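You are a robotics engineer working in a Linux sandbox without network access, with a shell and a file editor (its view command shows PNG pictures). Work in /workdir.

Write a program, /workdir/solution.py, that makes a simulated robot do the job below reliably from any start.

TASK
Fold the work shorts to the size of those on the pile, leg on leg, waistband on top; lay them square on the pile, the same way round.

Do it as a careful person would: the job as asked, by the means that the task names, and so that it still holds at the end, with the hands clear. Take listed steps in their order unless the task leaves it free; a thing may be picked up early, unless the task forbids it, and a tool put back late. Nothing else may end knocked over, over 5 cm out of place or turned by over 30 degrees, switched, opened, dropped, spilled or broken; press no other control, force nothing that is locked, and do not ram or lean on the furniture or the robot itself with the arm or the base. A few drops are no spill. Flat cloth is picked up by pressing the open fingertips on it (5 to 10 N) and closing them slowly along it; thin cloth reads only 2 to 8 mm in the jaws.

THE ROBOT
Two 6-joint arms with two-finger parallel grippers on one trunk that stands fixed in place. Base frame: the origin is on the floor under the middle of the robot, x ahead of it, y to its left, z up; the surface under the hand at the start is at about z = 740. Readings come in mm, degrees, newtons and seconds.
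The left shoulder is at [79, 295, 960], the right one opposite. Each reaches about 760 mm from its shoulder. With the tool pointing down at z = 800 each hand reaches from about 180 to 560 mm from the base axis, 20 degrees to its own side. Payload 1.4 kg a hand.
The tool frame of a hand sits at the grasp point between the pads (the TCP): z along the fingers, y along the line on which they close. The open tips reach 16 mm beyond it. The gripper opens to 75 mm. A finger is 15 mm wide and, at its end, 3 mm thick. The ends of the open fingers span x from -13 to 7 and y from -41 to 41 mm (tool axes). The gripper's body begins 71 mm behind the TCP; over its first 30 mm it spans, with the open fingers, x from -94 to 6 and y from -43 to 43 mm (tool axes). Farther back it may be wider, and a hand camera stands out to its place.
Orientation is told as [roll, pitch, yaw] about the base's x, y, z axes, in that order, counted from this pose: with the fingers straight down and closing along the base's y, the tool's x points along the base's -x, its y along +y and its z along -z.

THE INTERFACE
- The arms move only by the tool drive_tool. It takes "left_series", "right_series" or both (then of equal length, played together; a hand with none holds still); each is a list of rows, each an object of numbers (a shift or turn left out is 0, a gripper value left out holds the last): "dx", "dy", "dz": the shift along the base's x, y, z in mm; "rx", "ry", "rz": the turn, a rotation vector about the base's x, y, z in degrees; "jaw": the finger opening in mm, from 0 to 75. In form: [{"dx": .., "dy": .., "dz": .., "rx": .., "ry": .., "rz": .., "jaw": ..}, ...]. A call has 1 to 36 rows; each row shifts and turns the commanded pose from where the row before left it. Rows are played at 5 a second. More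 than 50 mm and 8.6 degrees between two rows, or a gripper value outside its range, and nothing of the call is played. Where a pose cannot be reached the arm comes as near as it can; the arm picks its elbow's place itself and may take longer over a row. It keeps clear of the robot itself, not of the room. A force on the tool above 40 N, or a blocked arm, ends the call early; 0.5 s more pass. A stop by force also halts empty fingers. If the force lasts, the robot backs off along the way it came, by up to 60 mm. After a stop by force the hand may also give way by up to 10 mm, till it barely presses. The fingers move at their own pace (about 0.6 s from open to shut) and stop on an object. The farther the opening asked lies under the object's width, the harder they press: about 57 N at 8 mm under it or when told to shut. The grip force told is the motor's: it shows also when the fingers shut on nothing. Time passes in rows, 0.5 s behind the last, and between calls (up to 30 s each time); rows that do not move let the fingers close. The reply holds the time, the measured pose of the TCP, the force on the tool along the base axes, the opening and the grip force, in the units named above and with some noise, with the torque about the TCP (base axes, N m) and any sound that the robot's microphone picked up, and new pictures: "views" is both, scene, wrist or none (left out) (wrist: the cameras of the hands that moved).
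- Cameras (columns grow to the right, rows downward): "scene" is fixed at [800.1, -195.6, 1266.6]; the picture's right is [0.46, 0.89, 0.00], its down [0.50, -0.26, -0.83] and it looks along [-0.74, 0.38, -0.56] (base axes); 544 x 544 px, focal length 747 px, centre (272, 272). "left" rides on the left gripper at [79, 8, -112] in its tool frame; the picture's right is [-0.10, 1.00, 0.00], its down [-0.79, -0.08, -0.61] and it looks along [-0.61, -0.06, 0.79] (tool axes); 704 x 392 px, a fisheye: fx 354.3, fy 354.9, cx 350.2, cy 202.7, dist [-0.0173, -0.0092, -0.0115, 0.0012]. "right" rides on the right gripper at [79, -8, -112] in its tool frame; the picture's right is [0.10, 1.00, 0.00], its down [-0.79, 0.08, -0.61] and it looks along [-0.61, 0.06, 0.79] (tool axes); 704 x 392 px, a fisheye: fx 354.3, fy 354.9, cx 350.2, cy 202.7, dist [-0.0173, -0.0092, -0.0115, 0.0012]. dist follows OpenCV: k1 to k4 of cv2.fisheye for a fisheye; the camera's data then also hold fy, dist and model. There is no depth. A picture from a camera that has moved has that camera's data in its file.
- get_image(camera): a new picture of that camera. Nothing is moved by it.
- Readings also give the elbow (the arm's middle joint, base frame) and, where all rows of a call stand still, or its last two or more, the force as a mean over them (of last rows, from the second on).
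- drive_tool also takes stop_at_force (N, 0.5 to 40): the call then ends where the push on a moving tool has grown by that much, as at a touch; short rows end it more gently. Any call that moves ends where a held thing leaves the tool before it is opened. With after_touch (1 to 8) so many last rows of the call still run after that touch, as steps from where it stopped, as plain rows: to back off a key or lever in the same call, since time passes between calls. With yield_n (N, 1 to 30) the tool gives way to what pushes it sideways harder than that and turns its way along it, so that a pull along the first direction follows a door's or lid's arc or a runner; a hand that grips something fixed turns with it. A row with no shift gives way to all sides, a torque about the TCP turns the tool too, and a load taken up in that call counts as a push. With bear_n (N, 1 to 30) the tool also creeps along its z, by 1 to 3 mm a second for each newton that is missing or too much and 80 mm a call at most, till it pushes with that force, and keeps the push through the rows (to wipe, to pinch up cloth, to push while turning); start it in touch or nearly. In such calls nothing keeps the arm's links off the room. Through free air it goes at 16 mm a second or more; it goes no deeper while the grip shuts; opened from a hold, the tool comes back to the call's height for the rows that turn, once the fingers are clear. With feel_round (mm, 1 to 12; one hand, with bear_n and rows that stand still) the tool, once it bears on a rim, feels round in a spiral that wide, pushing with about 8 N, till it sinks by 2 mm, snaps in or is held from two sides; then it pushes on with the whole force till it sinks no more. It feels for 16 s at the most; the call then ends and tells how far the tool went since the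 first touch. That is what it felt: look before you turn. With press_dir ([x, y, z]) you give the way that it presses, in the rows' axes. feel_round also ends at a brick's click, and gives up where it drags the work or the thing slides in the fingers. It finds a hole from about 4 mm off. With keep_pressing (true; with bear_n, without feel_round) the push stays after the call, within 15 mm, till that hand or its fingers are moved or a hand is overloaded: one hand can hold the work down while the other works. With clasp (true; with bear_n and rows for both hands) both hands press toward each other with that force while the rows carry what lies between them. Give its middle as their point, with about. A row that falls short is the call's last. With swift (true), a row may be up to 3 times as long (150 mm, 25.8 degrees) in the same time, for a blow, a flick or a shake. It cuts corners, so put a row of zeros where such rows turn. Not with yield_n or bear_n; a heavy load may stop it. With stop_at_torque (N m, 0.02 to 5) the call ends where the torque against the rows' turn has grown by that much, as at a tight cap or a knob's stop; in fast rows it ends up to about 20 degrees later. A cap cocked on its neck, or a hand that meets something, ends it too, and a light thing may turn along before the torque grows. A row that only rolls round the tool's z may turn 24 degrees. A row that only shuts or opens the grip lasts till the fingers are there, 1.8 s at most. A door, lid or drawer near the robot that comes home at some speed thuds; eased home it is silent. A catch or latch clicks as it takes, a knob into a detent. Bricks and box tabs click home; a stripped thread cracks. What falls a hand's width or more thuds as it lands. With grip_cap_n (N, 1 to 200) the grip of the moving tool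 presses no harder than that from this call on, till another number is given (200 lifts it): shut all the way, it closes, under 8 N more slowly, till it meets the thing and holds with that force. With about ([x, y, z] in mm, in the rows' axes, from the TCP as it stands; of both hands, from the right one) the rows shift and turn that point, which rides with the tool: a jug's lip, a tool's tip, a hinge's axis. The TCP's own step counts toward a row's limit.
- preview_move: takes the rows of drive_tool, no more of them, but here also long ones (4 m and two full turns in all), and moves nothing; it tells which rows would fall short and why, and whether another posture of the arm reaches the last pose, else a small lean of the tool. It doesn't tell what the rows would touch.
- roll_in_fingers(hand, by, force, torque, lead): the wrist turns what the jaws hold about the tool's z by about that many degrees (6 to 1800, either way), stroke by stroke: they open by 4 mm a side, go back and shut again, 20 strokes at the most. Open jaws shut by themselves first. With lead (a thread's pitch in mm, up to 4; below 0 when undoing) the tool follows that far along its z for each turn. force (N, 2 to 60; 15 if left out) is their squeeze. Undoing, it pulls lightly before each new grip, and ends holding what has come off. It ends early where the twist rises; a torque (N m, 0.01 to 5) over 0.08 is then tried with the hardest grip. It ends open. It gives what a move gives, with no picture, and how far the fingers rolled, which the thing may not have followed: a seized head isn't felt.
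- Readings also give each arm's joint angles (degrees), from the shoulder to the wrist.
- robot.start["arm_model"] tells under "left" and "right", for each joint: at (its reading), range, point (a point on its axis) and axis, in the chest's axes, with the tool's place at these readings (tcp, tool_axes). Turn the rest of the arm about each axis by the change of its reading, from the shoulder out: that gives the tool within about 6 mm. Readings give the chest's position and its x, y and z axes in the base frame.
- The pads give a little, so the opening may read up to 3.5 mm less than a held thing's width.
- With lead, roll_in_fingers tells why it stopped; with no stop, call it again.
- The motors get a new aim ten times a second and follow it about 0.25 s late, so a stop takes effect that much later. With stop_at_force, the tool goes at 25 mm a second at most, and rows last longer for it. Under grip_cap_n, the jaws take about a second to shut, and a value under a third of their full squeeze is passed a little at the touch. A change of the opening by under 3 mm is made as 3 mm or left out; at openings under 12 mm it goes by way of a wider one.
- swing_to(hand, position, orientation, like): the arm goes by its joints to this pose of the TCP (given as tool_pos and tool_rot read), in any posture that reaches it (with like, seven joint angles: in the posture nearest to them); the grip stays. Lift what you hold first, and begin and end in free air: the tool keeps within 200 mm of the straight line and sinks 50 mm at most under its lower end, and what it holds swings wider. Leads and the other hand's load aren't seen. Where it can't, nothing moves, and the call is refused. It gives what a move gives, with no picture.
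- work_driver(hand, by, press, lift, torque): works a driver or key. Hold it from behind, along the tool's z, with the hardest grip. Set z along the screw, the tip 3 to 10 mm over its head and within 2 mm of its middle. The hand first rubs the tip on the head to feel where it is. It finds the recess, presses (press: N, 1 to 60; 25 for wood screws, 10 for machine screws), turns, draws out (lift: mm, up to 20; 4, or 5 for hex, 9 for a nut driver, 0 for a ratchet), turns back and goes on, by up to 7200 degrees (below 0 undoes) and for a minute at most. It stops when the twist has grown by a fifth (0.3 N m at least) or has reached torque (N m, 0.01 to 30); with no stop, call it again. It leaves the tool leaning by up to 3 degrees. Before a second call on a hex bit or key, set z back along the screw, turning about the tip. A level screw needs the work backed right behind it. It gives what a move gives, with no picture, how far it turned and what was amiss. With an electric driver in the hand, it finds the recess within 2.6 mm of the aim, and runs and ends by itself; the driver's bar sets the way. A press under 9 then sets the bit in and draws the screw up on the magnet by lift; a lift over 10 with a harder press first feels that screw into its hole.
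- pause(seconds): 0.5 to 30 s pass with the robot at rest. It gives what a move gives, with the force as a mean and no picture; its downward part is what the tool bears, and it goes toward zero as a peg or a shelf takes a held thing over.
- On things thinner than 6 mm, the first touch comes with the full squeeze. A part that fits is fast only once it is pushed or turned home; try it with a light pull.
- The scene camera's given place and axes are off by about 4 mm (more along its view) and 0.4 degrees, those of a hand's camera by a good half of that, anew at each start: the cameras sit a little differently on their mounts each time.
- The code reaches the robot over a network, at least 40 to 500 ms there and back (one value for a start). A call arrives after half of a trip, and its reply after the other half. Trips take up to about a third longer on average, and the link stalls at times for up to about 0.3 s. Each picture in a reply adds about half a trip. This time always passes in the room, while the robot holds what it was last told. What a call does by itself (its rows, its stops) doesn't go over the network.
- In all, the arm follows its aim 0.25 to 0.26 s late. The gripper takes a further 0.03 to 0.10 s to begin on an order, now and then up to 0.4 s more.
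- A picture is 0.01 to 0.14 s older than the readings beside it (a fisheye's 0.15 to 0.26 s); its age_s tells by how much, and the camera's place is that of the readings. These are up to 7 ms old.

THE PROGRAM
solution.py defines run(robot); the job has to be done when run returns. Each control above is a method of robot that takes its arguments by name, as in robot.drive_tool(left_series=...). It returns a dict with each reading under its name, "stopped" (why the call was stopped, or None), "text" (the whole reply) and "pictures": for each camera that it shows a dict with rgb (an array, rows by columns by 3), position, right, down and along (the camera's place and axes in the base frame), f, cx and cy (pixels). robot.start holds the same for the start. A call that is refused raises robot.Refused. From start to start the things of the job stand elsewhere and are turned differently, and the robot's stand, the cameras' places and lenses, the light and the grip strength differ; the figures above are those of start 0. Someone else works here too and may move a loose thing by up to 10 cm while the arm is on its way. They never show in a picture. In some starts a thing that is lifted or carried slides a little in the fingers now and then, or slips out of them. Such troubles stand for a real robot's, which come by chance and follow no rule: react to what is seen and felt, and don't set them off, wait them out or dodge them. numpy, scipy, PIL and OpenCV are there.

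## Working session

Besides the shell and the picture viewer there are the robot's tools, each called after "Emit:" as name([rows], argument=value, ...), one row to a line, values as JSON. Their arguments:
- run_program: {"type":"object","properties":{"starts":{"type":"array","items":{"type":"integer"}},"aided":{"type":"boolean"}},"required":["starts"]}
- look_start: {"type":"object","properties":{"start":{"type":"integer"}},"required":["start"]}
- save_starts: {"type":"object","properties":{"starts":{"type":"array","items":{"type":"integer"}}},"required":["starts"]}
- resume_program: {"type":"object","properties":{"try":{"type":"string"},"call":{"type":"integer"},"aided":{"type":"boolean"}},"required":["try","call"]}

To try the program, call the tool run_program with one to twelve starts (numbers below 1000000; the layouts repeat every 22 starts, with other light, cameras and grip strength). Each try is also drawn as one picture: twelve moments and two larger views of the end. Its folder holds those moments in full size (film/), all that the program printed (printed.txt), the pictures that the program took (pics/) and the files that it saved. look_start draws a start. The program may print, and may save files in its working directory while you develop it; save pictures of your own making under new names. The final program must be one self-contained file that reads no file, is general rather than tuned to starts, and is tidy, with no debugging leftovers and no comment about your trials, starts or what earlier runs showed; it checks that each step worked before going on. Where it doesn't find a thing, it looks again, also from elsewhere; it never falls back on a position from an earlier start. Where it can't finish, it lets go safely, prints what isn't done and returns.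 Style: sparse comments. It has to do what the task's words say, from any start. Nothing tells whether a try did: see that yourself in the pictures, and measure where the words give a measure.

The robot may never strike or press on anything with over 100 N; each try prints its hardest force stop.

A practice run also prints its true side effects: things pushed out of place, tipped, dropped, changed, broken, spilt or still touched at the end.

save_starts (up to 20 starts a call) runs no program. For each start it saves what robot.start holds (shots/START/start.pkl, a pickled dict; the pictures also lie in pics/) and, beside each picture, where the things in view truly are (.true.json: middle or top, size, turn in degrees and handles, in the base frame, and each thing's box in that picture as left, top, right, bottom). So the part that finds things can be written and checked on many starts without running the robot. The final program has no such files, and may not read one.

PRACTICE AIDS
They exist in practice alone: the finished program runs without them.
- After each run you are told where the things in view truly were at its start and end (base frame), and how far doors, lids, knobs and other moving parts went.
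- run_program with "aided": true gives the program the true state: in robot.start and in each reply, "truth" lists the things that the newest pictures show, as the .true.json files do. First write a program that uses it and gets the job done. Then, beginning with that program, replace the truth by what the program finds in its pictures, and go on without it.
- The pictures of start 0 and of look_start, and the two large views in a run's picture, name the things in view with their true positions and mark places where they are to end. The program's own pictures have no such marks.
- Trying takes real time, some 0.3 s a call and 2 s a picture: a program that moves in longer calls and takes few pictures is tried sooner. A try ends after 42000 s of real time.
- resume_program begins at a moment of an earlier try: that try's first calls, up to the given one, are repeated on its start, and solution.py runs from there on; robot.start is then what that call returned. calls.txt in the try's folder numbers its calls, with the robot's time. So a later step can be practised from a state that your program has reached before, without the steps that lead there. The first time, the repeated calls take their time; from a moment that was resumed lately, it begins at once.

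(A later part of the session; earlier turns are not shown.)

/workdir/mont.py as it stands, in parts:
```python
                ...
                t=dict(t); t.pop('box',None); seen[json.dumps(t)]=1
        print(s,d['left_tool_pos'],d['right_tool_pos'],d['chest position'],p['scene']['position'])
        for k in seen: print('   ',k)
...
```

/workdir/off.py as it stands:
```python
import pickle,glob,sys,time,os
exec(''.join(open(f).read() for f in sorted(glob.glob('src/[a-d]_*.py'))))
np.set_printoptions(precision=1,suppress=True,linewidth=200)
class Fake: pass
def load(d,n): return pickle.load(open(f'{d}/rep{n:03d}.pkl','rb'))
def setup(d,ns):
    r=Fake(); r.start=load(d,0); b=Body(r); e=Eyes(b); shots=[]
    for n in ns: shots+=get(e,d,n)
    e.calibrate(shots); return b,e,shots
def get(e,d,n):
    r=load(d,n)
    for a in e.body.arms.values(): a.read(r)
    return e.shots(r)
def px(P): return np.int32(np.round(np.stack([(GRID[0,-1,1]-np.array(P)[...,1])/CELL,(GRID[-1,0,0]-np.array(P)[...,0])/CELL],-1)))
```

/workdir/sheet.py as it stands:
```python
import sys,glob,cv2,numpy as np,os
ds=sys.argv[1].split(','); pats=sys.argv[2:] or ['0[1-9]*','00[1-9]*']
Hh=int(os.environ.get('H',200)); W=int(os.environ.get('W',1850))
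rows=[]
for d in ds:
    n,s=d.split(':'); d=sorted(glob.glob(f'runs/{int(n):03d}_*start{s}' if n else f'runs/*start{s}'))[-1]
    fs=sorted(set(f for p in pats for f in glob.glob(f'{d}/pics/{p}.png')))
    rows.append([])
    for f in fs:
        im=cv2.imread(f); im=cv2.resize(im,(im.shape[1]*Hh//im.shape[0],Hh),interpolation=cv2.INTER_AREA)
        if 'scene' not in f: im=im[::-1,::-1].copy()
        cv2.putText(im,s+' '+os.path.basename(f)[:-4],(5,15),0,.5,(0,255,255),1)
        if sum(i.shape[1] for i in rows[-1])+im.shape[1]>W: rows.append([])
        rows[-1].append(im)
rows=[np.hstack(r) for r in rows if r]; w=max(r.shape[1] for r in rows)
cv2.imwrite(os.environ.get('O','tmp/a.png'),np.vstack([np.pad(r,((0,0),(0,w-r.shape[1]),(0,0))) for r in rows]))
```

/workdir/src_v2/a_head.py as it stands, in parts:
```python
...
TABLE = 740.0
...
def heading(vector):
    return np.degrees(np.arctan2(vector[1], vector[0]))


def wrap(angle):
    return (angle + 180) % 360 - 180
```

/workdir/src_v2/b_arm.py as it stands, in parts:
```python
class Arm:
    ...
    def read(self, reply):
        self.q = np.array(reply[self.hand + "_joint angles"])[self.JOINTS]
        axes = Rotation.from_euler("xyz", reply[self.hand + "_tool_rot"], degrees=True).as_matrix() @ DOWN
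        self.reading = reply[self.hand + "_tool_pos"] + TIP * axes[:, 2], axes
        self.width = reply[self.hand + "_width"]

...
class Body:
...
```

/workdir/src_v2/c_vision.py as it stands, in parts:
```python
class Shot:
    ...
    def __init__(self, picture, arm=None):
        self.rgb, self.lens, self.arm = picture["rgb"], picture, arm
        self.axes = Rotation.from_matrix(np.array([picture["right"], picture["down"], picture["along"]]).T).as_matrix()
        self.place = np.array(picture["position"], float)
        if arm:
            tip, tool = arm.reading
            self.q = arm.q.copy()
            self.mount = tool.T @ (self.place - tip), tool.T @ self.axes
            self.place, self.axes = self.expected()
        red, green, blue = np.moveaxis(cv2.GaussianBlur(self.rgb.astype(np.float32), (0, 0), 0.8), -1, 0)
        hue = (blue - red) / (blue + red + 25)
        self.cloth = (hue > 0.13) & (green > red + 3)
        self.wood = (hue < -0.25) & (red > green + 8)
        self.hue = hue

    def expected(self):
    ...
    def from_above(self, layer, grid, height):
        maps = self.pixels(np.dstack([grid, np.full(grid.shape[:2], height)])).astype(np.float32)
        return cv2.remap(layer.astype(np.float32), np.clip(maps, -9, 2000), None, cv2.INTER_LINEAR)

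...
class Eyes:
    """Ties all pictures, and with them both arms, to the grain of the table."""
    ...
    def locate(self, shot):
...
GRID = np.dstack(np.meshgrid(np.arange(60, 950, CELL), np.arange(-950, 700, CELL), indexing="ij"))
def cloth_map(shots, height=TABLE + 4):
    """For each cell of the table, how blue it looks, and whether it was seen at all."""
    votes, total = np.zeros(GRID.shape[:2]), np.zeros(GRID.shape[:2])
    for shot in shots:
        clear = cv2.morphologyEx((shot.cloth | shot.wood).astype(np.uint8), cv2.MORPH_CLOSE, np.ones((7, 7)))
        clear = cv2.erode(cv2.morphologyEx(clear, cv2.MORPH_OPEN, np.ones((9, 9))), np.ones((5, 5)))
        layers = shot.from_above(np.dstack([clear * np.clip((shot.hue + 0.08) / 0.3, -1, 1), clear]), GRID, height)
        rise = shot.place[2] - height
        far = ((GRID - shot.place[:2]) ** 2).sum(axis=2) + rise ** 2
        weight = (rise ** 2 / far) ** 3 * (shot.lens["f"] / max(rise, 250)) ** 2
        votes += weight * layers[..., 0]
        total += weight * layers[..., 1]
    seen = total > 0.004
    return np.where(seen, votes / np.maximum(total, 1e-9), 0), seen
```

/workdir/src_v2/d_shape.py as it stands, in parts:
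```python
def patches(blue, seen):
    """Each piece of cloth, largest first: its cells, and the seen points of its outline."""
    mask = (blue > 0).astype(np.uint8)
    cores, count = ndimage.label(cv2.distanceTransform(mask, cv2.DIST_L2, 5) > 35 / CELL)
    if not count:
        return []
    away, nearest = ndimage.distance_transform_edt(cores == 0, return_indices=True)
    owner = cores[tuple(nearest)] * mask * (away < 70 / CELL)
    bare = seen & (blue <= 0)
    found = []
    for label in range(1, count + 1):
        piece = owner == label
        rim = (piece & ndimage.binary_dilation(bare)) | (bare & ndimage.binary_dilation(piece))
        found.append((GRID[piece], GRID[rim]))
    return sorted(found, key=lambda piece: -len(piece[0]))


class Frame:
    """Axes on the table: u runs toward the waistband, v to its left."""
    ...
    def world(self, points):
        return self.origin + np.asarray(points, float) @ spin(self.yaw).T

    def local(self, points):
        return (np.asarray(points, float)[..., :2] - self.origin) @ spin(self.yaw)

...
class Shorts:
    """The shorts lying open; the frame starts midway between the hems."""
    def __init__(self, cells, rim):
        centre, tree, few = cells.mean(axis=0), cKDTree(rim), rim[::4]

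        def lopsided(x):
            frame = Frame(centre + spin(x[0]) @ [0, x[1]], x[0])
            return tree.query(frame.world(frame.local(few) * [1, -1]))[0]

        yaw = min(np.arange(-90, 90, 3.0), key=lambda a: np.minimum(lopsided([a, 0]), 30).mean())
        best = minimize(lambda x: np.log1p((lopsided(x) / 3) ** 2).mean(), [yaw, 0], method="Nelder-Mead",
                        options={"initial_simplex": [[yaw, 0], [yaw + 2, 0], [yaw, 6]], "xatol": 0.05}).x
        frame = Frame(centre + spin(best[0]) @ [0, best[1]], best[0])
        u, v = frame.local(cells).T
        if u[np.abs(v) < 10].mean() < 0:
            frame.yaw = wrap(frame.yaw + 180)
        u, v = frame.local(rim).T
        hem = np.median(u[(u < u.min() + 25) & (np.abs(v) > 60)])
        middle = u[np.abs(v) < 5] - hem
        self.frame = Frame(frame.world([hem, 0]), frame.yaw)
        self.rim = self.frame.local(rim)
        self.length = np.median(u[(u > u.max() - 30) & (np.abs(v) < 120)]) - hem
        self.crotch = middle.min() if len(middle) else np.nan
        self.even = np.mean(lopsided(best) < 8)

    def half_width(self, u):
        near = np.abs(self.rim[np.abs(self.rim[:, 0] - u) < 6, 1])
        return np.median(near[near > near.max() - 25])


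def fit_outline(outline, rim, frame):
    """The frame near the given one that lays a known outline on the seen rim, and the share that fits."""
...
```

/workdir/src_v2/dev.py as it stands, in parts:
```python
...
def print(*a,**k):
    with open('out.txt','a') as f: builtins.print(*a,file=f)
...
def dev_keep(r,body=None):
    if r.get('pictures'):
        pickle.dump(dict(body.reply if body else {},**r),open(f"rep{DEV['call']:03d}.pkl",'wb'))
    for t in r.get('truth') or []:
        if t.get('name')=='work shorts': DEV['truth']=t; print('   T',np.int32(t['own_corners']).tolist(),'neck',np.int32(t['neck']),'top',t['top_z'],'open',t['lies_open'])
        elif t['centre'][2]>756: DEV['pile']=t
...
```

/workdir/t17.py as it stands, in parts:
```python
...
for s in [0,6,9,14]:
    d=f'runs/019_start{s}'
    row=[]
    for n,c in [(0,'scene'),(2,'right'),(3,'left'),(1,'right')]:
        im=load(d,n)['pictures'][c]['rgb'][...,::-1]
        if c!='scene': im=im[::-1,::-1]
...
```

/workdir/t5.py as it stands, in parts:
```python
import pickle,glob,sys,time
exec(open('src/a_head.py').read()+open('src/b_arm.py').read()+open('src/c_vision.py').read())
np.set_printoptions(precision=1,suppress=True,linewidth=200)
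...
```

View /workdir/tmp/a.png

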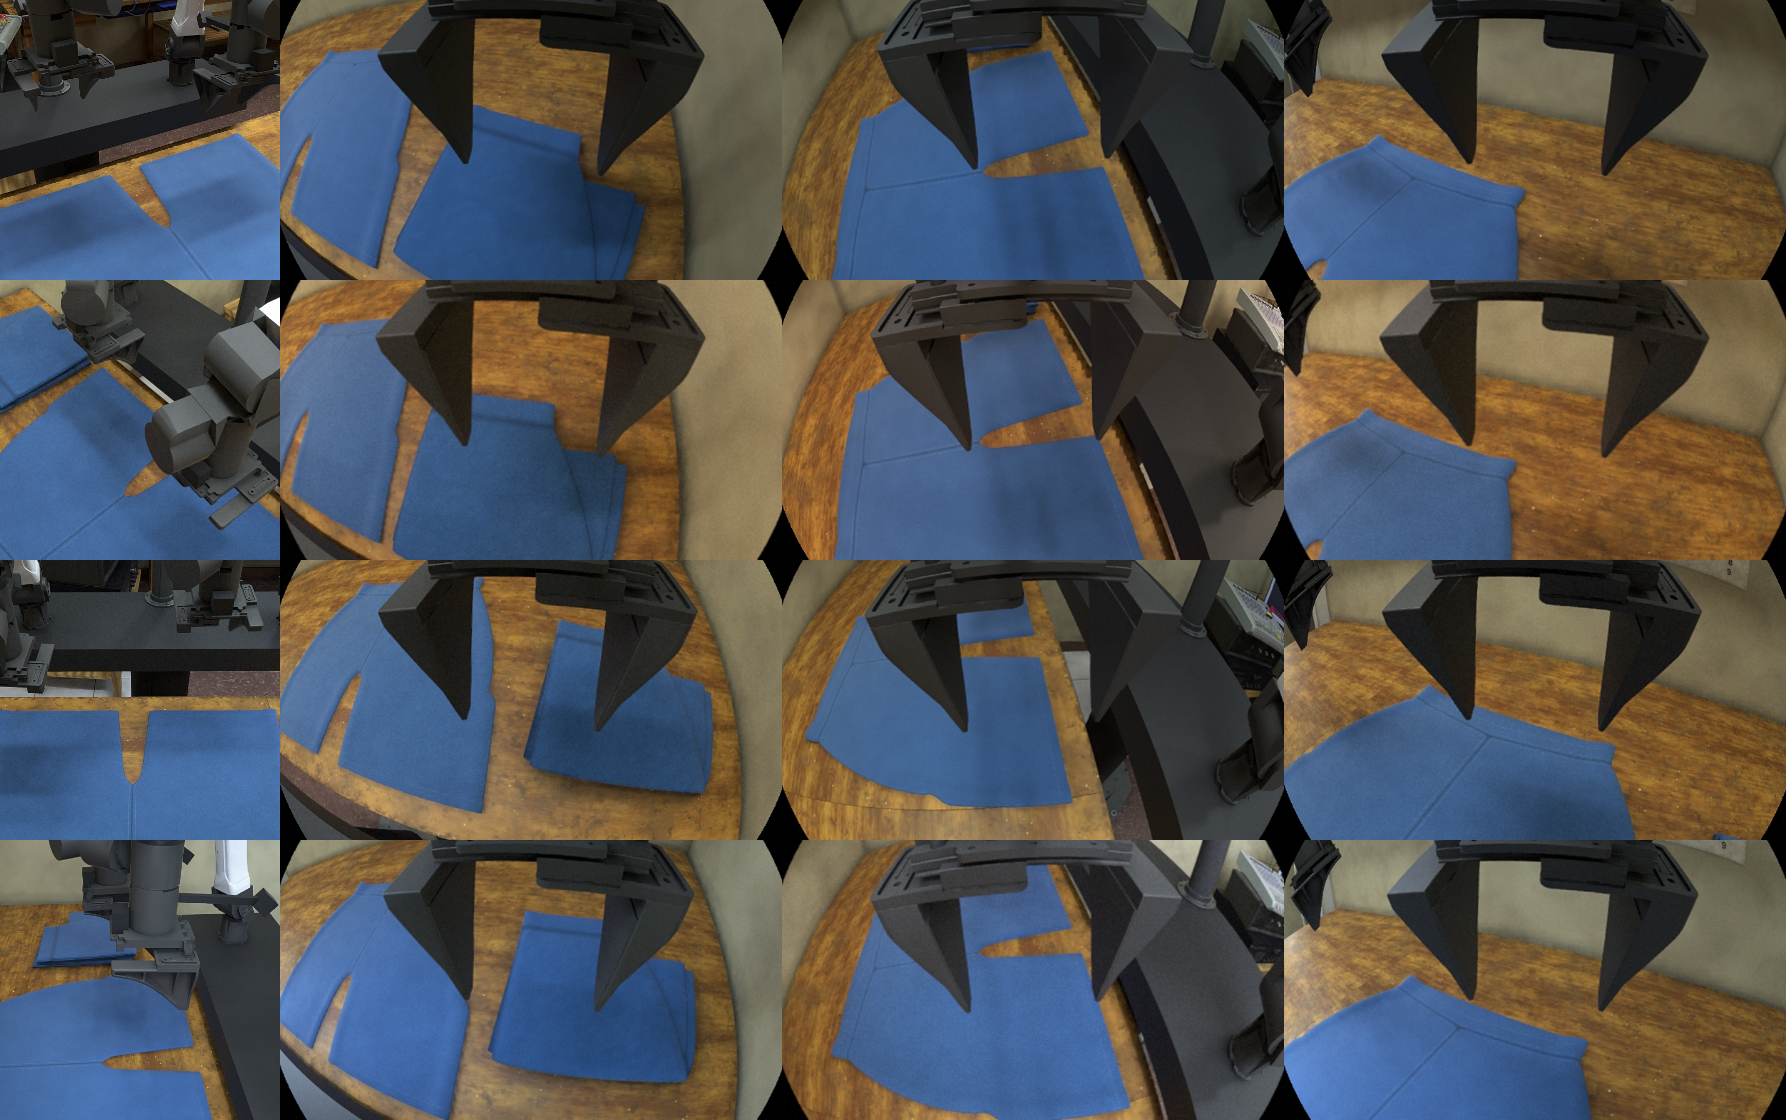

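```bash
cd /workdir && cp -r src src_v3 && python3 - <<'E'
import re
p='src/c_vision.py'; s=open(p).read()
s=s.replace("""        self.hue = hue
""","""        self.bare = (hue < -0.1) & (red > blue + 22) & (red > green + 5) | self.wood
        self.hue = hue
""")
s=s.replace("(shot.cloth | shot.wood).astype","(shot.cloth | shot.bare).astype")
open(p,'w').write(s)
E
cat > t18.py <<'E'
exec(open('off.py').read())
import collections
def table_edge(shots):
    grid=GRID[(GRID[:,0,0]>250)&(GRID[:,0,0]<800)][::3,GRID[0,:,1]<-500]
    steps=[]
    for shot in shots:
        hue,seen=np.moveaxis(shot.from_above(np.dstack([shot.hue,(shot.hue<-0.03)]),grid,TABLE),-1,0)
        hue=ndimage.uniform_filter1d(hue,7,axis=1); seen=ndimage.minimum_filter1d(seen,7,axis=1)>0.99
        steps.append(np.where(seen[:,:-8]&seen[:,8:],np.clip(hue[:,:-8]-hue[:,8:],-.1,.1),0))
    st=np.vstack(steps).sum(0)
    i=np.argmax(ndimage.gaussian_filter1d(st,3)); y=grid[0,4:-4,1]
    return y[i],st[i],st[abs(y-y[i])>25].max()
for d in sorted(glob.glob('runs/019_*')+glob.glob('runs/013_*')):
    b,e,S=setup(d,range(4)); T=[t for t in load(d,2)['truth'] if t['name']=='work shorts'][0]
    pickle.dump((b.arms,e.anchors,e.rest,S),open('tmp/cal_'+d[5:]+'.pkl','wb'))
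    print(d,T['neck'][1]-765,np.array(table_edge(S)),np.array(table_edge([s for s in S if s.arm and s.place[1]<-350])),flush=True)
E
time python3 t18.py; du -sh tmp
```

```text
runs/013_start14 -785.0 [-776.    30.8    4.2] [-778.     6.4    0.4]
runs/013_start15 -785.0 [-776.    25.3    3.5] [-780.     8.3    1.9]
runs/013_start2 -785.0 [-784.    23.1    3.4] [-784.     6.3    2. ]
runs/013_start3 -785.0 [-774.    19.2    3.8] [-776.    6.    1.]
runs/013_start5 -785.0 [-786.    18.3    3. ] [-788.     9.2    2.3]
runs/013_start8 -785.0 [-778.    15.1    3.1] [-780.     7.     2.3]
runs/019_start0 -685.0 [-678.    22.     4.4] [-680.     5.1    2.4]
runs/019_start102 -785.0 [-782.    22.2    2.5] [-782.     9.2    0.1]
runs/019_start11 -835.0 [-828.    17.7    3. ] [-828.     8.5    0.5]
runs/019_start14 -785.0 [-774.    31.3    3.4] [-778.     6.6    0.3]
runs/019_start2 -785.0 [-786.    23.2    3.7] [-786.     6.3    1.9]
runs/019_start25 -785.0 [-776.    19.6    2.4] [-776.     6.     0.6]
runs/019_start3 -785.0 [-774.    19.6    3.4] [-776.    6.    1.]
runs/019_start36 -785.0 [-776.    22.9    1.8] [-776.     9.2    1.5]
runs/019_start58 -785.0 [-788.    19.7    4.1] [-788.     8.9    1. ]
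runs/019_start6 -685.0 [-686.    22.7    3.8] [-686.     4.6    2.6]
runs/019_start80 -785.0 [-774.    20.6    3.9] [-776.     9.2    0.4]
runs/019_start9 -835.0 [-842.    19.7    1.6] [-842.     9.2    0.9]
596M	tmp
real	0m52.860s
user	1m1.408s
sys	0m5.028s
```

```bash
cd /workdir && cat >> off.py <<'E'
def cal(d):
    r=Fake(); r.start=load(d,0); b=Body(r); e=Eyes(b)
    b.arms,e.anchors,e.rest,S=pickle.load(open('tmp/cal_'+d[5:]+'.pkl','rb')); return b,e,S
def reps(d): return sorted(int(f[-7:-4]) for f in glob.glob(d+'/rep*.pkl'))
def pile_truth(d,n):
    T=[t for t in load(d,n)['truth'] if t['name'].startswith('folded') and t['centre'][2]>756][0]
    psi=T['yaw']+90; return Frame(Frame(T['centre'][:2],psi).world([-139,158.5]),psi)
E
cat > t19.py <<'E'
exec(open('off.py').read())
import matplotlib
E
python3 -c "import matplotlib" ; cat > t19.py <<'E'
exec(open('off.py').read())
def rim_of(shot,height):
    blue,seen=cloth_map([shot],height); cloth=blue>0; bare=seen&~cloth
    return GRID[(cloth&ndimage.binary_dilation(bare))|(bare&ndimage.binary_dilation(cloth))]
ims=[]
for s in [0,6,9,11,14,80,2,3]:
    d=f'runs/019_start{s}'; b,e,S=cal(d); Q=pile_truth(d,2)
    P=[s for s in S if s.arm and s.place[1]<-350]
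    for n in reps(d):
        r=load(d,n)
        if 20<n<36 and 'right' in r['pictures'] and abs(r['right_tool_pos'][2]-1005)<20 and r['right_tool_pos'][1]<-290 and r['right_width']>12:
            P+=[e.locate(x) for x in get(e,d,n) if x.arm and x.arm.hand=='right']
    print(s,[(x.place.round(),getattr(x,'marks',0)) for x in P])
    im=np.zeros((450,450,3),np.uint8)
    def pp(L): return np.int32(np.c_[40-L[:,1]*1.15,400-L[:,0]*1.15])
    cv2.polylines(im,[pp(np.array([[0,0],[278,0],[278,-317],[0,-317]]))],1,(90,90,90))
    for x,c in zip(P,[(0,0,255),(0,255,0),(255,128,0),(255,255,255)]):
        for p in pp(Q.local(rim_of(x,772))): cv2.circle(im,p,0,c)
    cv2.putText(im,str(s),(200,220),0,1,(0,255,255)); ims.append(im)
cv2.imwrite('tmp/a.png',np.vstack([np.hstack(ims[:4]),np.hstack(ims[4:])]))
E
time python3 t19.py
```

```text
0 [(array([ 249., -461., 1083.]), 0), (array([ 309., -313., 1143.]), 272), (array([ 289., -462., 1137.]), 198)]
6 [(array([ 245., -456., 1094.]), 0), (array([ 286., -292., 1133.]), 251), (array([ 288., -437., 1133.]), 184)]
9 [(array([ 240., -462., 1098.]), 0)]
11 [(array([ 240., -462., 1092.]), 0)]
14 [(array([ 239., -461., 1092.]), 0), (array([ 378., -369., 1130.]), 173), (array([ 368., -530., 1118.]), 88)]
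80 [(array([ 240., -462., 1095.]), 0), (array([ 381., -372., 1132.]), 153), (array([ 372., -532., 1120.]), 82)]
2 [(array([ 249., -453., 1095.]), 0), (array([ 295., -366., 1130.]), 253), (array([ 294., -507., 1121.]), 127)]
3 [(array([ 244., -450., 1086.]), 0), (array([ 401., -395., 1135.]), 258), (array([ 394., -530., 1118.]), 95)]Traceback (most recent call last):
  File "<string>", line 1, in <module>
    import matplotlib
ModuleNotFoundError: No module named 'matplotlib'

real	0m7.535s
user	0m9.529s
sys	0m0.980s
```

View /workdir/tmp/a.png

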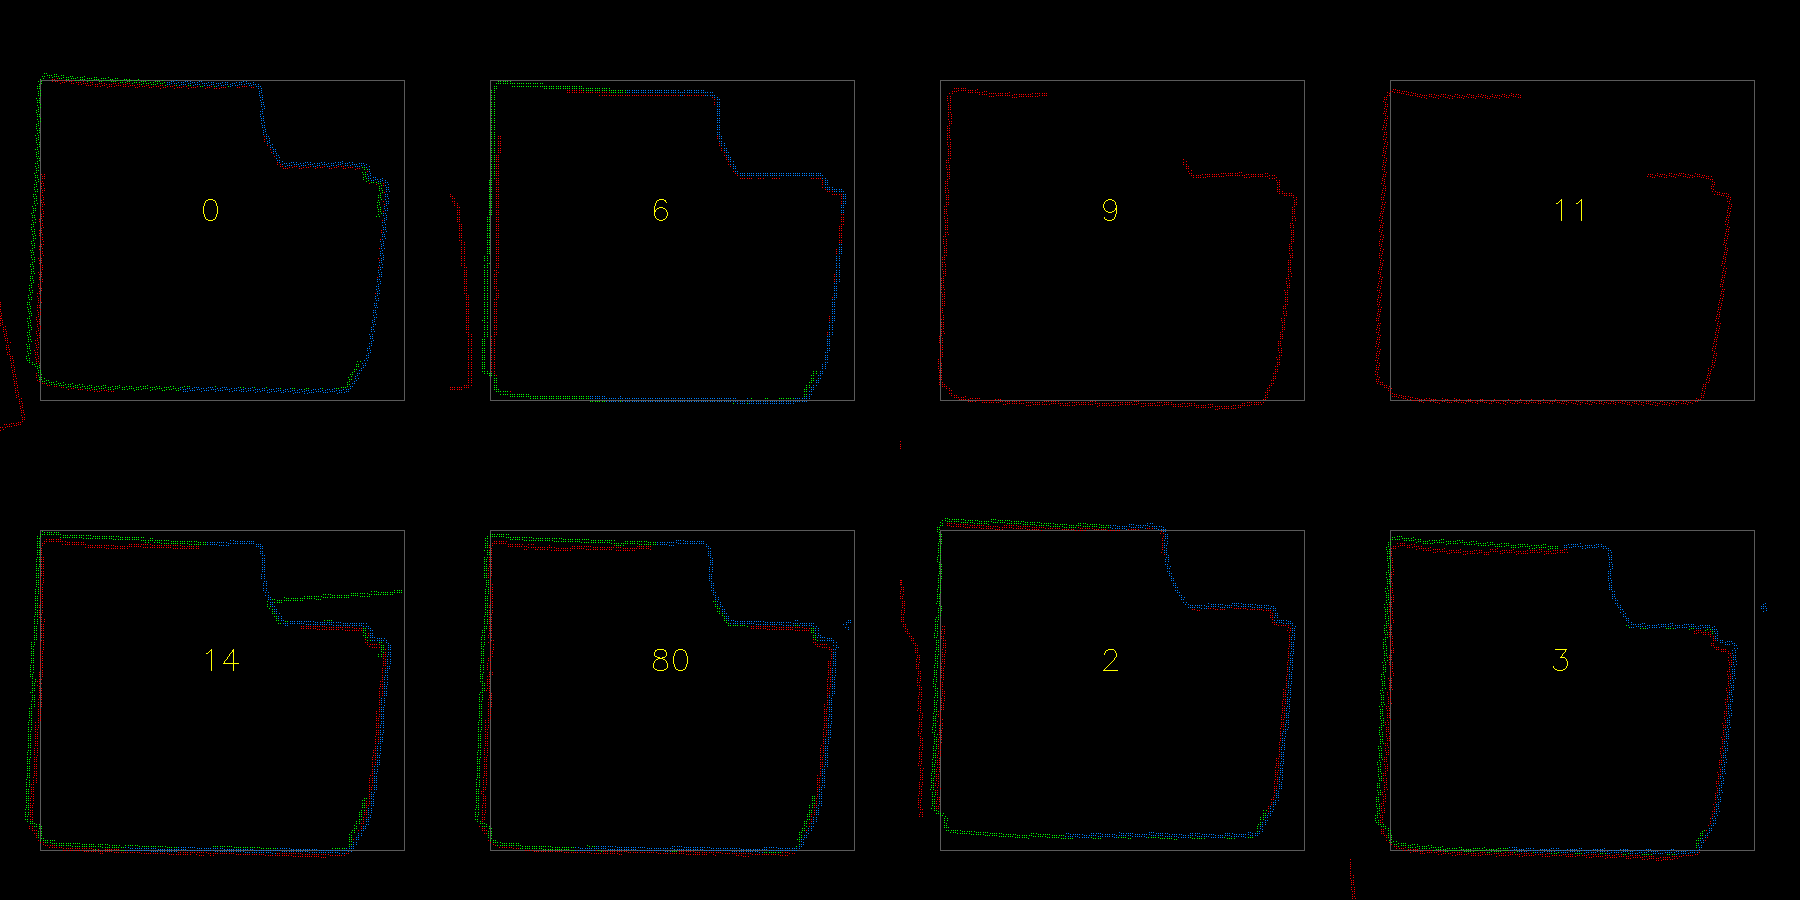

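```bash
cd /workdir && python3 - <<'E'
p='src/d_shape.py'; s=open(p).read()
s=s.replace('''def patches(blue, seen):''','''def border(piece, bare):
    return GRID[(piece & ndimage.binary_dilation(bare)) | (bare & ndimage.binary_dilation(piece))]


def patches(blue, seen):''')
s=s.replace('''    bare = seen & (blue <= 0)
    found = []
    for label in range(1, count + 1):
        piece = owner == label
        rim = (piece & ndimage.binary_dilation(bare)) | (bare & ndimage.binary_dilation(piece))
        found.append((GRID[piece], GRID[rim]))
''','''    found = [(GRID[owner == label], border(owner == label, seen & (blue <= 0))) for label in range(1, count + 1)]
''')
s=s.replace('''        self.even = np.mean(lopsided(best) < 8)

    def half_width(self, u):
        near = np.abs(self.rim[np.abs(self.rim[:, 0] - u) < 6, 1])
        return np.median(near[near > near.max() - 25])
''','''        self.even = np.mean(lopsided(best) < 8)
        rows = [(u, np.abs(self.rim[np.abs(self.rim[:, 0] - u) < 6, 1])) for u in np.arange(15, self.length - 12, 10)]
        self.sides = np.array([(u, np.median(v[v > v.max() - 25])) for u, v in rows if len(v)])

    def half_width(self, u):
        return np.interp(u, *self.sides.T)
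''')
s+='''class Pile:
    """The pile as folded shorts; the frame starts where the cross fold meets the centre seam."""

    def __init__(self, shorts, shots, centre):
        self.shorts, self.width = shorts, shorts.half_width(0)
        self.frame, self.length, self.height = Frame(centre, 0), 0.58 * shorts.length, TABLE + 20
        sights = self.sights(shots, centre)
        self.share = self.cover = 0.0
        if len(sights[0]) < 100:
            return

        def misses(x):
            self.length, self.height = x[3:]
            self.frame = Frame(Frame(x[:2], x[2]).world([-self.length / 2, self.width / 2]), wrap(x[2]))
            return self.beyond(self.rim(sights, self.height))

        def fit(x, scale):
            return least_squares(misses, x, loss="cauchy", f_scale=scale, x_scale=[1, 1, 0.3, 1, 1], max_nfev=40)

        seeds = [np.r_[centre, yaw, self.length, self.height] for yaw in range(-180, 180, 45)]
        best = fit(min((fit(seed, 12) for seed in seeds), key=lambda result: result.cost).x, 3)
        close = np.abs(misses(best.x)) < 10
        self.centre, self.share = best.x[:2], close.mean()
        around = heading((self.rim(sights, self.height)[close] - self.centre).T)
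        self.cover = len(np.unique(around // 10)) / 36

    def sights(self, shots, centre):
        """Points of the cloth's rim near a place, each with the camera that saw it."""
        points, cameras = [], []
        for shot in shots:
            blue, seen = cloth_map([shot], self.height)
            rim = border(blue > 0, seen & (blue <= 0))
            rim = rim[np.linalg.norm(rim - centre, axis=1) < 250][::3]
            points.append(np.c_[rim, np.full(len(rim), self.height)])
            cameras.append(np.tile(shot.place, (len(rim), 1)))
        return np.vstack(points), np.vstack(cameras)

    @staticmethod
    def rim(sights, height):
        points, cameras = sights
        return (cameras + (points - cameras) * (height - cameras[:, 2:]) / (points - cameras)[:, 2:])[:, :2]

    def beyond(self, points):
        """How far points lie outside the pile's outline."""
        u, v = self.frame.local(points).T
        legs = self.shorts.length - self.length
        return np.minimum(np.max([-u, u - self.length, v, -v - self.shorts.half_width(legs + u)], axis=0),
                          np.max([-u, u - legs, v, -v - self.shorts.half_width(legs - u)], axis=0))


'''
open(p,'w').write(s)
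p='src/c_vision.py'; s=open(p).read()
s+='''def table_end(shots):
    """The y at which the wood ends on the right; a wall may stand there."""
    grid = GRID[100:370:3, GRID[0, :, 1] < -500]
    steps = 0
    for shot in shots:
        hue, seen = np.moveaxis(shot.from_above(np.dstack([shot.hue, shot.hue < -0.03]), grid, TABLE), -1, 0)
        hue, seen = ndimage.uniform_filter1d(hue, 7), ndimage.minimum_filter1d(seen, 7) > 0.99
        steps = steps + (np.clip(hue[:, :-8] - hue[:, 8:], -0.1, 0.1) * seen[:, :-8] * seen[:, 8:]).sum(axis=0)
    return grid[0, 4 + np.argmax(ndimage.gaussian_filter1d(steps, 3)), 1] if steps.max() > 7 else -np.inf


'''
open(p,'w').write(s)
E
cat > t20.py <<'E'
exec(open('off.py').read())
for d in sorted(glob.glob('runs/019_*')+glob.glob('runs/013_*')):
    b,e,S=cal(d); Q=pile_truth(d,2); pa=patches(*cloth_map(S)); sh=Shorts(*pa[0]); c=pa[1][0].mean(0)
    T=[t for t in load(d,2)['truth'] if t['name']=='work shorts'][0]
    P0=[s for s in S if s.arm and s.place[1]<-350]; P=[]
    for n in reps(d):
        r=load(d,n)
        if 20<n<45 and 'right' in r['pictures'] and abs(r['right_tool_pos'][2]-1005)<20 and r['right_tool_pos'][1]<-290 and r['right_width']>12 and len(P)<2:
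            P+=[e.locate(x) for x in get(e,d,n) if x.arm and x.arm.hand=='right']
    o=''
    for X in (P0,P):
        if not X: continue
        t=time.time(); p=Pile(sh,X,c)
        o+=f' | {Q.local(p.centre)-[139,-158.5]} yaw {p.frame.yaw-Q.yaw:.1f} L {p.length:.0f} h {p.height:.0f} sh {p.share:.2f} cov {p.cover:.2f} t{time.time()-t:.1f}'
    print(d[5:],[len(x[0]) for x in pa],Q.local(c)-[139,-158.5],sh.frame.origin-[T['own_corners'][0][0],T['neck'][1]],round(sh.frame.yaw,1),round(sh.length),round(sh.half_width(0)),o,flush=True)
E
time python3 t20.py
```

```text
013_start14 [62688, 21141] [-1.  15.9] [0.6 1.9] -0.6 477 315  | [-1.9  6.2] yaw -1.6 L 274 h 759 sh 0.84 cov 0.83 t0.1 | [-3.4  6.5] yaw -1.9 L 273 h 762 sh 0.99 cov 1.00 t0.1
013_start15 [63747, 22062] [-1.9 14.5] [0.1 3. ] 0.6 481 319  | [-210.3  153.3] yaw 47.4 L 269 h 1092 sh 1.00 cov 0.03 t0.1 | [7.7 7.3] yaw -0.7 L 276 h 761 sh 0.98 cov 0.89 t0.1
013_start2 [63622, 19873] [16.6 15.4] [10.  2.] 0.0 480 318  | [-66.4 -17.4] yaw 0.8 L 274 h 875 sh 0.65 cov 0.36 t0.1 | [10.2  3.4] yaw -0.9 L 276 h 761 sh 0.98 cov 0.97 t0.1
013_start3 [62007, 20925] [-0.5 17.5] [-2.1 -0. ] -0.0 474 314  | [-0.7 33.8] yaw 178.3 L 220 h 783 sh 0.77 cov 0.72 t0.1 | [-5.   9.2] yaw -1.7 L 272 h 760 sh 0.99 cov 0.92 t0.1
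013_start5 [63166, 21410] [-11.5  13.6] [-9.   0.1] -0.2 480 316  | [-8.3  4.4] yaw -1.1 L 275 h 760 sh 0.91 cov 0.83 t0.1 | [-8.5  4.4] yaw -1.1 L 276 h 760 sh 0.99 cov 0.97 t0.1
013_start8 [62755, 20895] [ 1.1 17.9] [-2.  2.] 0.0 478 316  | [3.2 6.7] yaw -1.3 L 274 h 758 sh 0.95 cov 0.78 t0.1 | [1.7 7.4] yaw -1.5 L 275 h 759 sh 0.97 cov 1.00 t0.2
019_start0 [61959, 18006] [13.8 33.8] [ 8.9 -1.8] -0.4 474 315  | [-149.7 -136.3] yaw -18.5 L -63 h 1083 sh 1.00 cov 0.03 t0.1 | [4.8 8.1] yaw -1.7 L 272 h 761 sh 0.99 cov 1.00 t0.1
019_start102 [63736, 21312] [ 2.6 14.6] [-0.5  3.2] -0.2 481 317  | [ 4.4 31.4] yaw -181.4 L 225 h 784 sh 0.79 cov 0.72 t0.1 | [-0.   6.4] yaw -1.5 L 276 h 761 sh 0.91 cov 1.00 t0.2
019_start11 [62890, 21366] [ 0.5 14.8] [-7.9  2.9] 0.0 480 315  | [-28.4  64.3] yaw 2.5 L 240 h 809 sh 0.65 cov 0.69 t0.1 | [-2.2  9.5] yaw -1.1 L 275 h 762 sh 0.94 cov 1.00 t0.2
019_start14 [62740, 21131] [-1.  16.3] [1.1 2.2] -0.5 477 315  | [-1.7  6.8] yaw -1.8 L 274 h 759 sh 0.85 cov 0.83 t0.1 | [-3.3  8. ] yaw -1.8 L 274 h 762 sh 0.91 cov 1.00 t0.2
019_start2 [63800, 19794] [16.9 14.9] [8.  0.9] 0.0 482 319  | [-332.3   64.7] yaw 9.7 L -358 h 1095 sh 1.00 cov 0.03 t0.1 | [9.7 3. ] yaw -0.9 L 276 h 763 sh 0.99 cov 1.00 t0.1
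019_start25 [62400, 20819] [ 0.8 16.1] [-4.2 -1. ] 0.2 476 315  | [2.1 6.7] yaw -1.4 L 279 h 753 sh 0.85 cov 0.81 t0.1 | [-3.3  8.2] yaw -1.5 L 273 h 760 sh 0.98 cov 1.00 t0.1
019_start3 [61999, 20903] [-1.1 16.8] [-3.9 -0. ] -0.0 476 314  | [-1.6 32.7] yaw 178.2 L 222 h 782 sh 0.77 cov 0.72 t0.1 | [-5.5  8.8] yaw -1.7 L 273 h 760 sh 0.99 cov 1.00 t0.1
019_start36 [62060, 20722] [-0.1 18.8] [0.3 1. ] -0.2 475 314  | [1.1 8. ] yaw -1.3 L 275 h 755 sh 0.85 cov 0.86 t0.1 | [-1.9  9.6] yaw -1.3 L 273 h 760 sh 0.94 cov 1.00 t0.2
019_start58 [63805, 21420] [ 3.  11.7] [0.7 0.1] -0.2 481 318  | [ -26.2 -170.9] yaw -91.2 L 484 h 1092 sh 1.00 cov 0.03 t0.1 | [0.2 2.8] yaw -1.6 L 276 h 761 sh 0.93 cov 1.00 t0.2
019_start6 [63230, 21348] [-14.7  13.6] [-0.5  0.9] -0.6 479 317  | [-238.6 -118.5] yaw -102.1 L 247 h 1094 sh 1.00 cov 0.03 t0.1 | [-3.6  2.9] yaw -1.7 L 275 h 760 sh 0.99 cov 0.97 t0.2
019_start80 [62238, 20820] [-1.2 18.1] [-1.1  1.2] -0.4 476 314  | [-1.   7.9] yaw -1.5 L 274 h 756 sh 0.85 cov 0.81 t0.1 | [-3.6  9.5] yaw -1.5 L 273 h 762 sh 0.98 cov 1.00 t0.2
019_start9 [64374, 21556] [0.8 3.9] [-6.7 -2.8] -0.2 484 320  | [-24.9 -71.3] yaw -82.1 L 446 h 1098 sh 1.00 cov 0.03 t0.1 | [-2.2 -3.4] yaw -1.4 L 278 h 760 sh 0.99 cov 0.94 t0.1
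real	0m30.584s
user	0m36.485s
sys	0m2.900s
```

```bash
cd /workdir && for d in runs/019_*; do echo $d $(grep -h '^half' $d/out.txt | cut -c1-30) $(grep -h HALF $d/out.txt) $(grep -h "^PLAN {'right'" $d/out.txt | head -1| sed 's/.*left//'); done; cat > t21.py <<'E'
exec(open('off.py').read())
for d in sorted(glob.glob('runs/019_*')):
    if d[-7:] in ('start11','_start9'): continue
    b,e,S=cal(d); pa=patches(*cloth_map(S)); sh=Shorts(*pa[0]); F=sh.frame
    def test(n,outline,F):
        H=[e.locate(x) for x in get(e,d,n)]
        blue,seen=cloth_map(H); rim=border(blue>0,seen&(blue<=0)); dist=cKDTree(outline).query(F.local(rim))[0]; rim=rim[dist<130]; dist=dist[dist<130]
        F2,share=fit_outline(outline,rim,F)
        return f'n {len(rim)} med {np.median(dist):.1f} <12 {np.mean(dist<12):.2f} fit {F.local(F2.world([200,0]))-[200,0]} {F2.yaw-F.yaw:.1f} {share:.2f}'
    o=test(4,sh.rim,F)
    R=reps(d); S2=[e.locate(x) for n in R[8:10] for x in get(e,d,n)]
    G=Frame([165,145],21); cells,rim=min(patches(*cloth_map(S2)),key=lambda p:np.linalg.norm(p[0].mean(0)-G.world([240,-140])))
    print(d,o,'|',R[8:12],len(cells)/len(pa[0][0]),test(R[11],G.local(rim),G),flush=True)
E
python3 t21.py
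```

```text
runs/019_start0 half [159.3 154.7] 21.00930949 HALF [[-7, -308], [3, -313], [473, -185], [465, -163], [455, 10]] 769.0 ': ([644.0, 75.0, 742.0], [-14.0, 34.0, 0.0])}
runs/019_start102 half [171.2 149.9] 20.18566502 HALF [[2, -313], [5, -322], [481, -193], [464, -174], [463, 2]] 768.0 ': ([634.0, -19.0, 742.0], [-14.0, 43.0, 0.0])}
runs/019_start11 half [163.8 151.7] 20.29520792 HALF [[28, -319], [5, -317], [483, -204], [476, -182], [475, -12]] 764.0 ': ([625.0, -20.0, 742.0], [-15.0, 40.0, 0.0])}
runs/019_start14 half [166.2 139.8] 21.41671889 HALF [[-5, -300], [4, -314], [481, -189], [467, -167], [463, 6]] 767.0 ': ([636.0, -22.0, 742.0], [-15.0, 43.0, 0.0])}
runs/019_start2 half [166.2 135.7] 23.32342115 HALF [[-19, -288], [3, -309], [475, -176], [455, -182], [458, -5]] 770.0 ': ([645.0, -19.0, 742.0], [-14.0, 46.0, 0.0])}
runs/019_start25 half [161.9 152.8] 19.78085804 HALF [[5, -314], [13, -314], [484, -194], [475, -171], [470, 1]] 766.0 ': ([631.0, -19.0, 742.0], [-14.0, 43.0, 0.0])}
runs/019_start3 half [163. 138.5] 21.32934473 HALF [[2, -299], [9, -318], [486, -194], [471, -168], [473, 2]] 770.0 ': ([632.0, -21.0, 742.0], [-14.0, 43.0, 0.0])}
runs/019_start36 half [169.1 142.2] 22.44691339 HALF [[5, -305], [23, -303], [467, -190], [472, -175], [462, 1]] 773.0 ': ([635.0, -21.0, 742.0], [-14.0, 43.0, 0.0])}
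runs/019_start58 half [168.2 146.4] 20.13794446 HALF [[-2, -311], [7, -321], [480, -185], [461, -173], [460, 0]] 766.0 ': ([636.0, -22.0, 742.0], [-14.0, 43.0, 0.0])}
runs/019_start6 half [160.4 155.2] 19.75256438 HALF [[0, -315], [10, -313], [484, -180], [472, -181], [462, 1]] 765.0 ': ([634.0, 76.0, 742.0], [-15.0, 34.0, 0.0])}
runs/019_start80 half [168.4 144.9] 20.62582702 HALF [[4, -306], [6, -313], [481, -185], [472, -168], [465, 8]] 770.0 ': ([634.0, -22.0, 742.0], [-14.0, 43.0, 0.0])}
runs/019_start9 half [161. 138.7] 21.39054074 HALF [[12, -316], [7, -314], [485, -197], [484, -173], [474, -3]] 762.0 ': ([638.0, 26.0, 742.0], [-15.0, 40.0, -0.0])}
runs/019_start0 n 1702 med 0.0 <12 0.97 fit [ 0.1 -0.1] -0.0 0.98 | [24, 25, 26, 28] 0.5089010474668733 n 804 med 0.0 <12 0.99 fit [0.3 0.2] -0.0 1.00
runs/019_start102 n 1484 med 0.0 <12 0.93 fit [ 0.8 -2.2] -0.2 0.94 | [25, 26, 27, 29] 0.4990115476339902 n 799 med 0.0 <12 1.00 fit [-0.   0.1] 0.0 1.00
runs/019_start14 n 1780 med 0.0 <12 0.94 fit [ 1.7 -1.1] -0.5 0.94 | [24, 25, 26, 28] 0.506152374880459 n 719 med 2.0 <12 0.73 fit [-0.  -0.3] -0.0 0.77
runs/019_start2 n 1424 med 0.0 <12 0.84 fit [ 0.1 -0.3] -0.0 0.85 | [25, 26, 27, 29] 0.5018025078369905 n 699 med 4.0 <12 0.73 fit [-4.5 -4.6] 1.4 0.89
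runs/019_start25 n 1826 med 0.0 <12 0.96 fit [-0.1 -1.3] -0.5 0.96 | [25, 26, 27, 29] 0.5014102564102564 n 779 med 0.0 <12 0.97 fit [0.1 0.4] 0.0 0.98
runs/019_start3 n 1974 med 0.0 <12 0.92 fit [ 0.  -1.3] -0.5 0.92 | [25, 26, 27, 29] 0.5156373489894999 n 980 med 0.0 <12 0.93 fit [ 0.  -0.9] -0.4 1.00
runs/019_start36 n 1723 med 0.0 <12 0.93 fit [-0.6 -0.7] -0.2 0.90 | [25, 26, 27, 29] 0.4910731550112794 n 1006 med 2.0 <12 0.93 fit [-2.2 -0. ] 0.4 0.93
runs/019_start58 n 2012 med 0.0 <12 0.93 fit [-0.1 -0.9] -0.3 0.91 | [25, 26, 27, 29] 0.5049760990517984 n 982 med 0.0 <12 0.84 fit [0.7 0.9] -0.3 0.91
runs/019_start6 n 1766 med 0.0 <12 0.87 fit [ 0.6 -0.7] -0.3 0.85 | [25, 26, 27, 29] 0.49044757235489483 n 959 med 0.0 <12 0.87 fit [1.5 1.8] -0.6 0.93
runs/019_start80 n 1877 med 0.0 <12 0.94 fit [-0.2 -0.8] -0.3 0.92 | [25, 26, 27, 29] 0.49889135254988914 n 1180 med 2.0 <12 0.79 fit [-2.3 -2.2] -0.2 0.87
```

```bash
cd /workdir && for s in 14 36 80 9 11 3 2 0 6; do d=runs/019_start$s; echo $d $(grep -h HALF $d/out.txt) $(grep -h "^{'left'" $d/out.txt) $(grep -h alpha $d/out.txt); grep -h REL $d/out.txt | sed 's/\] \[[0-9]*\.0.*//' ; done; grep -h -A12 '^#34' runs/019_start14/out.txt | grep -v PLAN| cut -c1-150; H=330 python3 sheet.py 19:14,19:36,19:80,19:2 '04[0-5]_scene' '05*_scene'
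```

```text
runs/019_start14 HALF [[-5, -300], [4, -314], [481, -189], [467, -167], [463, 6]] 767.0 {'left': np.float64(-30.068631982167492), 'right': -245} alpha 29 short -7.105427357601002e-15 gam 0
REL [[312, -164], [299, -186], [329, -47], [307, -28], [227, 112]] 832.0 C [[29, 6], [171, -254], [312, -164], [227, 112]
REL [[178, -290], [160, -302], [259, -203], [261, -172], [265, -8]] 820.0 C [[19, -3], [2, -282], [178, -290], [263, -5]
REL [[186, -292], [168, -303], [263, -200], [262, -171], [264, -7]] 830.0 C [[17, -3], [25, -293], [186, -292], [262, -5]
REL [[187, -293], [168, -304], [264, -199], [262, -171], [264, -7]] 804.0 C [[-3, -4], [-14, -276], [187, -293], [261, -5]
runs/019_start36 HALF [[5, -305], [23, -303], [467, -190], [472, -175], [462, 1]] 773.0 {'left': np.float64(-23.95769766545687), 'right': -255} alpha 28 short 0.0 gam 15
REL [[270, -239], [217, -249], [335, -87], [333, -95], [270, 77]] 877.0 C [[45, 0], [122, -245], [270, -239], [270, 77]
REL [[195, -305], [186, -275], [263, -192], [276, -193], [280, -8]] 821.0 C [[17, -22], [22, -272], [195, -305], [280, -8]
REL [[201, -305], [188, -275], [264, -191], [276, -191], [279, -7]] 830.0 C [[17, -20], [39, -276], [196, -311], [279, -7]
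REL [[201, -306], [189, -276], [265, -192], [276, -192], [279, -8]] 810.0 C [[16, -7], [1, -261], [196, -312], [279, -8]
runs/019_start80 HALF [[4, -306], [6, -313], [481, -185], [472, -168], [465, 8]] 770.0 {'left': np.float64(-33.054535713646544), 'right': -245} alpha 27 short -2.842170943040401e-14 gam 0
REL [[381, -88], [360, -115], [409, 44], [413, 62], [334, 207]] 821.0 C [[106, 87], [225, -160], [381, -88], [334, 207]
REL [[297, -168], [282, -182], [366, -67], [370, -51], [362, 115]] 825.0 C [[106, 93], [114, -176], [297, -168], [362, 115]
REL [[297, -168], [282, -182], [366, -66], [369, -51], [362, 116]] 825.0 C [[88, 101], [115, -176], [297, -168], [362, 116]
REL [[268, -207], [255, -220], [339, -104], [340, -89], [331, 78]] 832.0 C [[59, 61], [88, -217], [268, -207], [331, 78]
REL [[240, -243], [227, -255], [315, -143], [313, -121], [307, 44]] 831.0 C [[36, 37], [59, -249], [240, -243], [307, 44]
REL [[213, -280], [198, -293], [286, -179], [298, -157], [286, 7]] 831.0 C [[7, -1], [30, -285], [213, -280], [286, 7]
REL [[213, -280], [198, -293], [287, -179], [298, -157], [286, 7]] 801.0 C [[7, -1], [23, -288], [208, -285], [286, 7]
runs/019_start9 HALF [[12, -316], [7, -314], [485, -197], [484, -173], [474, -3]] 762.0 {'left': np.float64(-28.74100011791844), 'right': -245} alpha 45 short 8.0 gam 15
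REL [[380, -59], [338, -65], [435, 102], [428, 114], [319, 252]] 882.0 C [[128, 123], [333, -99], [435, 102], [315, 253]
REL [[300, -153], [284, -140], [381, -48], [381, -30], [365, 143]] 821.0 C [[129, 122], [130, -149], [300, -153], [362, 147]
REL [[301, -153], [284, -140], [380, -48], [380, -30], [363, 142]] 820.0 C [[103, 120], [142, -162], [301, -153], [360, 146]
REL [[283, -200], [275, -192], [346, -93], [344, -74], [328, 96]] 830.0 C [[71, 75], [111, -208], [283, -200], [326, 100]
REL [[253, -242], [246, -234], [319, -134], [315, -114], [303, 56]] 829.0 C [[46, 39], [66, -236], [253, -242], [303, 56]
REL [[220, -285], [212, -278], [292, -178], [293, -157], [277, 14]] 829.0 C [[14, -2], [46, -287], [220, -285], [275, 18]
REL [[219, -285], [212, -278], [292, -178], [293, -157], [277, 14]] 808.0 C [[12, -4], [23, -280], [219, -285], [275, 18]
runs/019_start11 HALF [[28, -319], [5, -317], [483, -204], [476, -182], [475, -12]] 764.0 {'left': np.float64(-31.166387784673425), 'right': -245} alpha 24 short -7.105427357601002e-15 gam 0
REL [[389, -105], [373, -117], [423, 24], [414, 46], [349, 194]] 832.0 C [[129, 106], [231, -163], [389, -105], [346, 202]
REL [[304, -170], [296, -171], [372, -70], [367, -44], [363, 117]] 818.0 C [[125, 110], [115, -165], [304, -170], [362, 126]
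REL [[304, -171], [296, -171], [371, -70], [366, -45], [361, 117]] 818.0 C [[104, 106], [115, -167], [304, -171], [360, 125]
REL [[275, -218], [272, -219], [337, -114], [327, -89], [322, 73]] 827.0 C [[66, 57], [81, -214], [275, -218], [322, 80]
REL [[242, -258], [240, -259], [310, -155], [304, -127], [298, 33]] 826.0 C [[37, 24], [49, -250], [242, -258], [297, 35]
REL [[208, -301], [206, -302], [277, -197], [278, -170], [270, -8]] 827.0 C [[7, -17], [16, -290], [208, -301], [269, -1]
REL [[208, -302], [205, -302], [278, -196], [278, -170], [270, -8]] 811.0 C [[5, -18], [8, -294], [208, -302], [269, -1]
runs/019_start3 HALF [[2, -299], [9, -318], [486, -194], [471, -168], [473, 2]] 770.0 {'left': np.float64(-25.750086301580836), 'right': -245} alpha 39 short 8.000000000000018 gam 0
REL [[315, -119], [301, -149], [351, 17], [333, 24], [236, 161]] 822.0 C [[33, 3], [206, -209], [351, 17], [234, 160]
REL [[166, -287], [139, -303], [255, -211], [264, -179], [288, -26]] 820.0 C [[-12, -264], [166, -287], [289, -20], [28, 8]
REL [[173, -290], [145, -306], [257, -209], [265, -178], [288, -25]] 828.0 C [[24, -286], [173, -290], [287, -20], [18, 5]
REL [[174, -289], [146, -306], [259, -209], [266, -178], [287, -25]] 798.0 C [[-25, -261], [174, -289], [287, -20], [12, 10]
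runs/019_start2 HALF [[-19, -288], [3, -309], [475, -176], [455, -182], [458, -5]] 770.0 {'left': np.float64(-29.463898024638176), 'right': -245} alpha 13 short -2.842170943040401e-14 gam 13
REL [[243, -266], [167, -283], [313, -164], [295, -182], [292, 1]] 870.0 C [[36, -5], [72, -279], [243, -266], [294, 10]
REL [[218, -275], [172, -295], [281, -186], [266, -199], [276, -17]] 831.0 C [[23, -9], [18, -281], [218, -275], [278, -8]
REL [[218, -275], [170, -296], [280, -186], [265, -199], [276, -17]] 802.0 C [[7, -3], [4, -286], [213, -279], [278, -8]
runs/019_start0 HALF [[-7, -308], [3, -313], [473, -185], [465, -163], [455, 10]] 769.0 {'left': np.float64(-12.42781033187187), 'right': -245} alpha 11 short 1.0658141036401503e-14 gam 10
REL [[33, 79], [152, -294], [307, -361], [490, -21], [408, -195]] 870.0 C [[84, -322], [307, -361], [490, -21], [33, 79]
REL [[35, 83], [137, -306], [267, -381], [472, -56], [376, -218]] 832.0 C [[26, -314], [267, -381], [472, -56], [35, 83]
REL [[35, 83], [137, -306], [269, -379], [473, -54], [377, -217]] 809.0 C [[14, -303], [269, -379], [473, -54], [35, 83]
runs/019_start6 HALF [[0, -315], [10, -313], [484, -180], [472, -181], [462, 1]] 765.0 {'left': np.float64(-317.9555759103132), 'right': -245} alpha 23 short 154.0 gam 0
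#34 t 107.3 real 786 rows 15 gap 99 
    l [ 391.1  164.5 1039.2] err[ 2.4 -2.9  1.2][-1.  -0.1 -0.3] F[0.3, 1.7, -3.1] w8.3 g57.0
    r [ 469.2  -25.9 1031.8] err[ 3.5  2.9 -6.1][0.2 0.2 0.1] F[0.5, -0.5, -3.8] w8.5 g20.4
   T [[499, -61, 852], [475, -85, 866], [513, 49, 796], [474, 60, 786]] neck [458 230 820] top 1069.0 open 0.11
#35 t 112.3 real 834 rows 21 gap 131 
    l [ 563.7 -256.5 1049. ] err[ 0.5  1.1 11.1][-1.2 -0.5 -0.2] F[-7.0, 10.9, -2.0] w7.8 g53.2
    r [ 666.6 -437.5 1042.3] err[-5.   0.7  4.4][0.4 0.5 0.3] F[-9.0, 6.5, -3.6] w8.0 g18.0
   T [[726, -462, 870], [714, -488, 880], [693, -369, 816], [654, -358, 805]] neck [ 645 -195  843] top 1062.0 open 0.11
```

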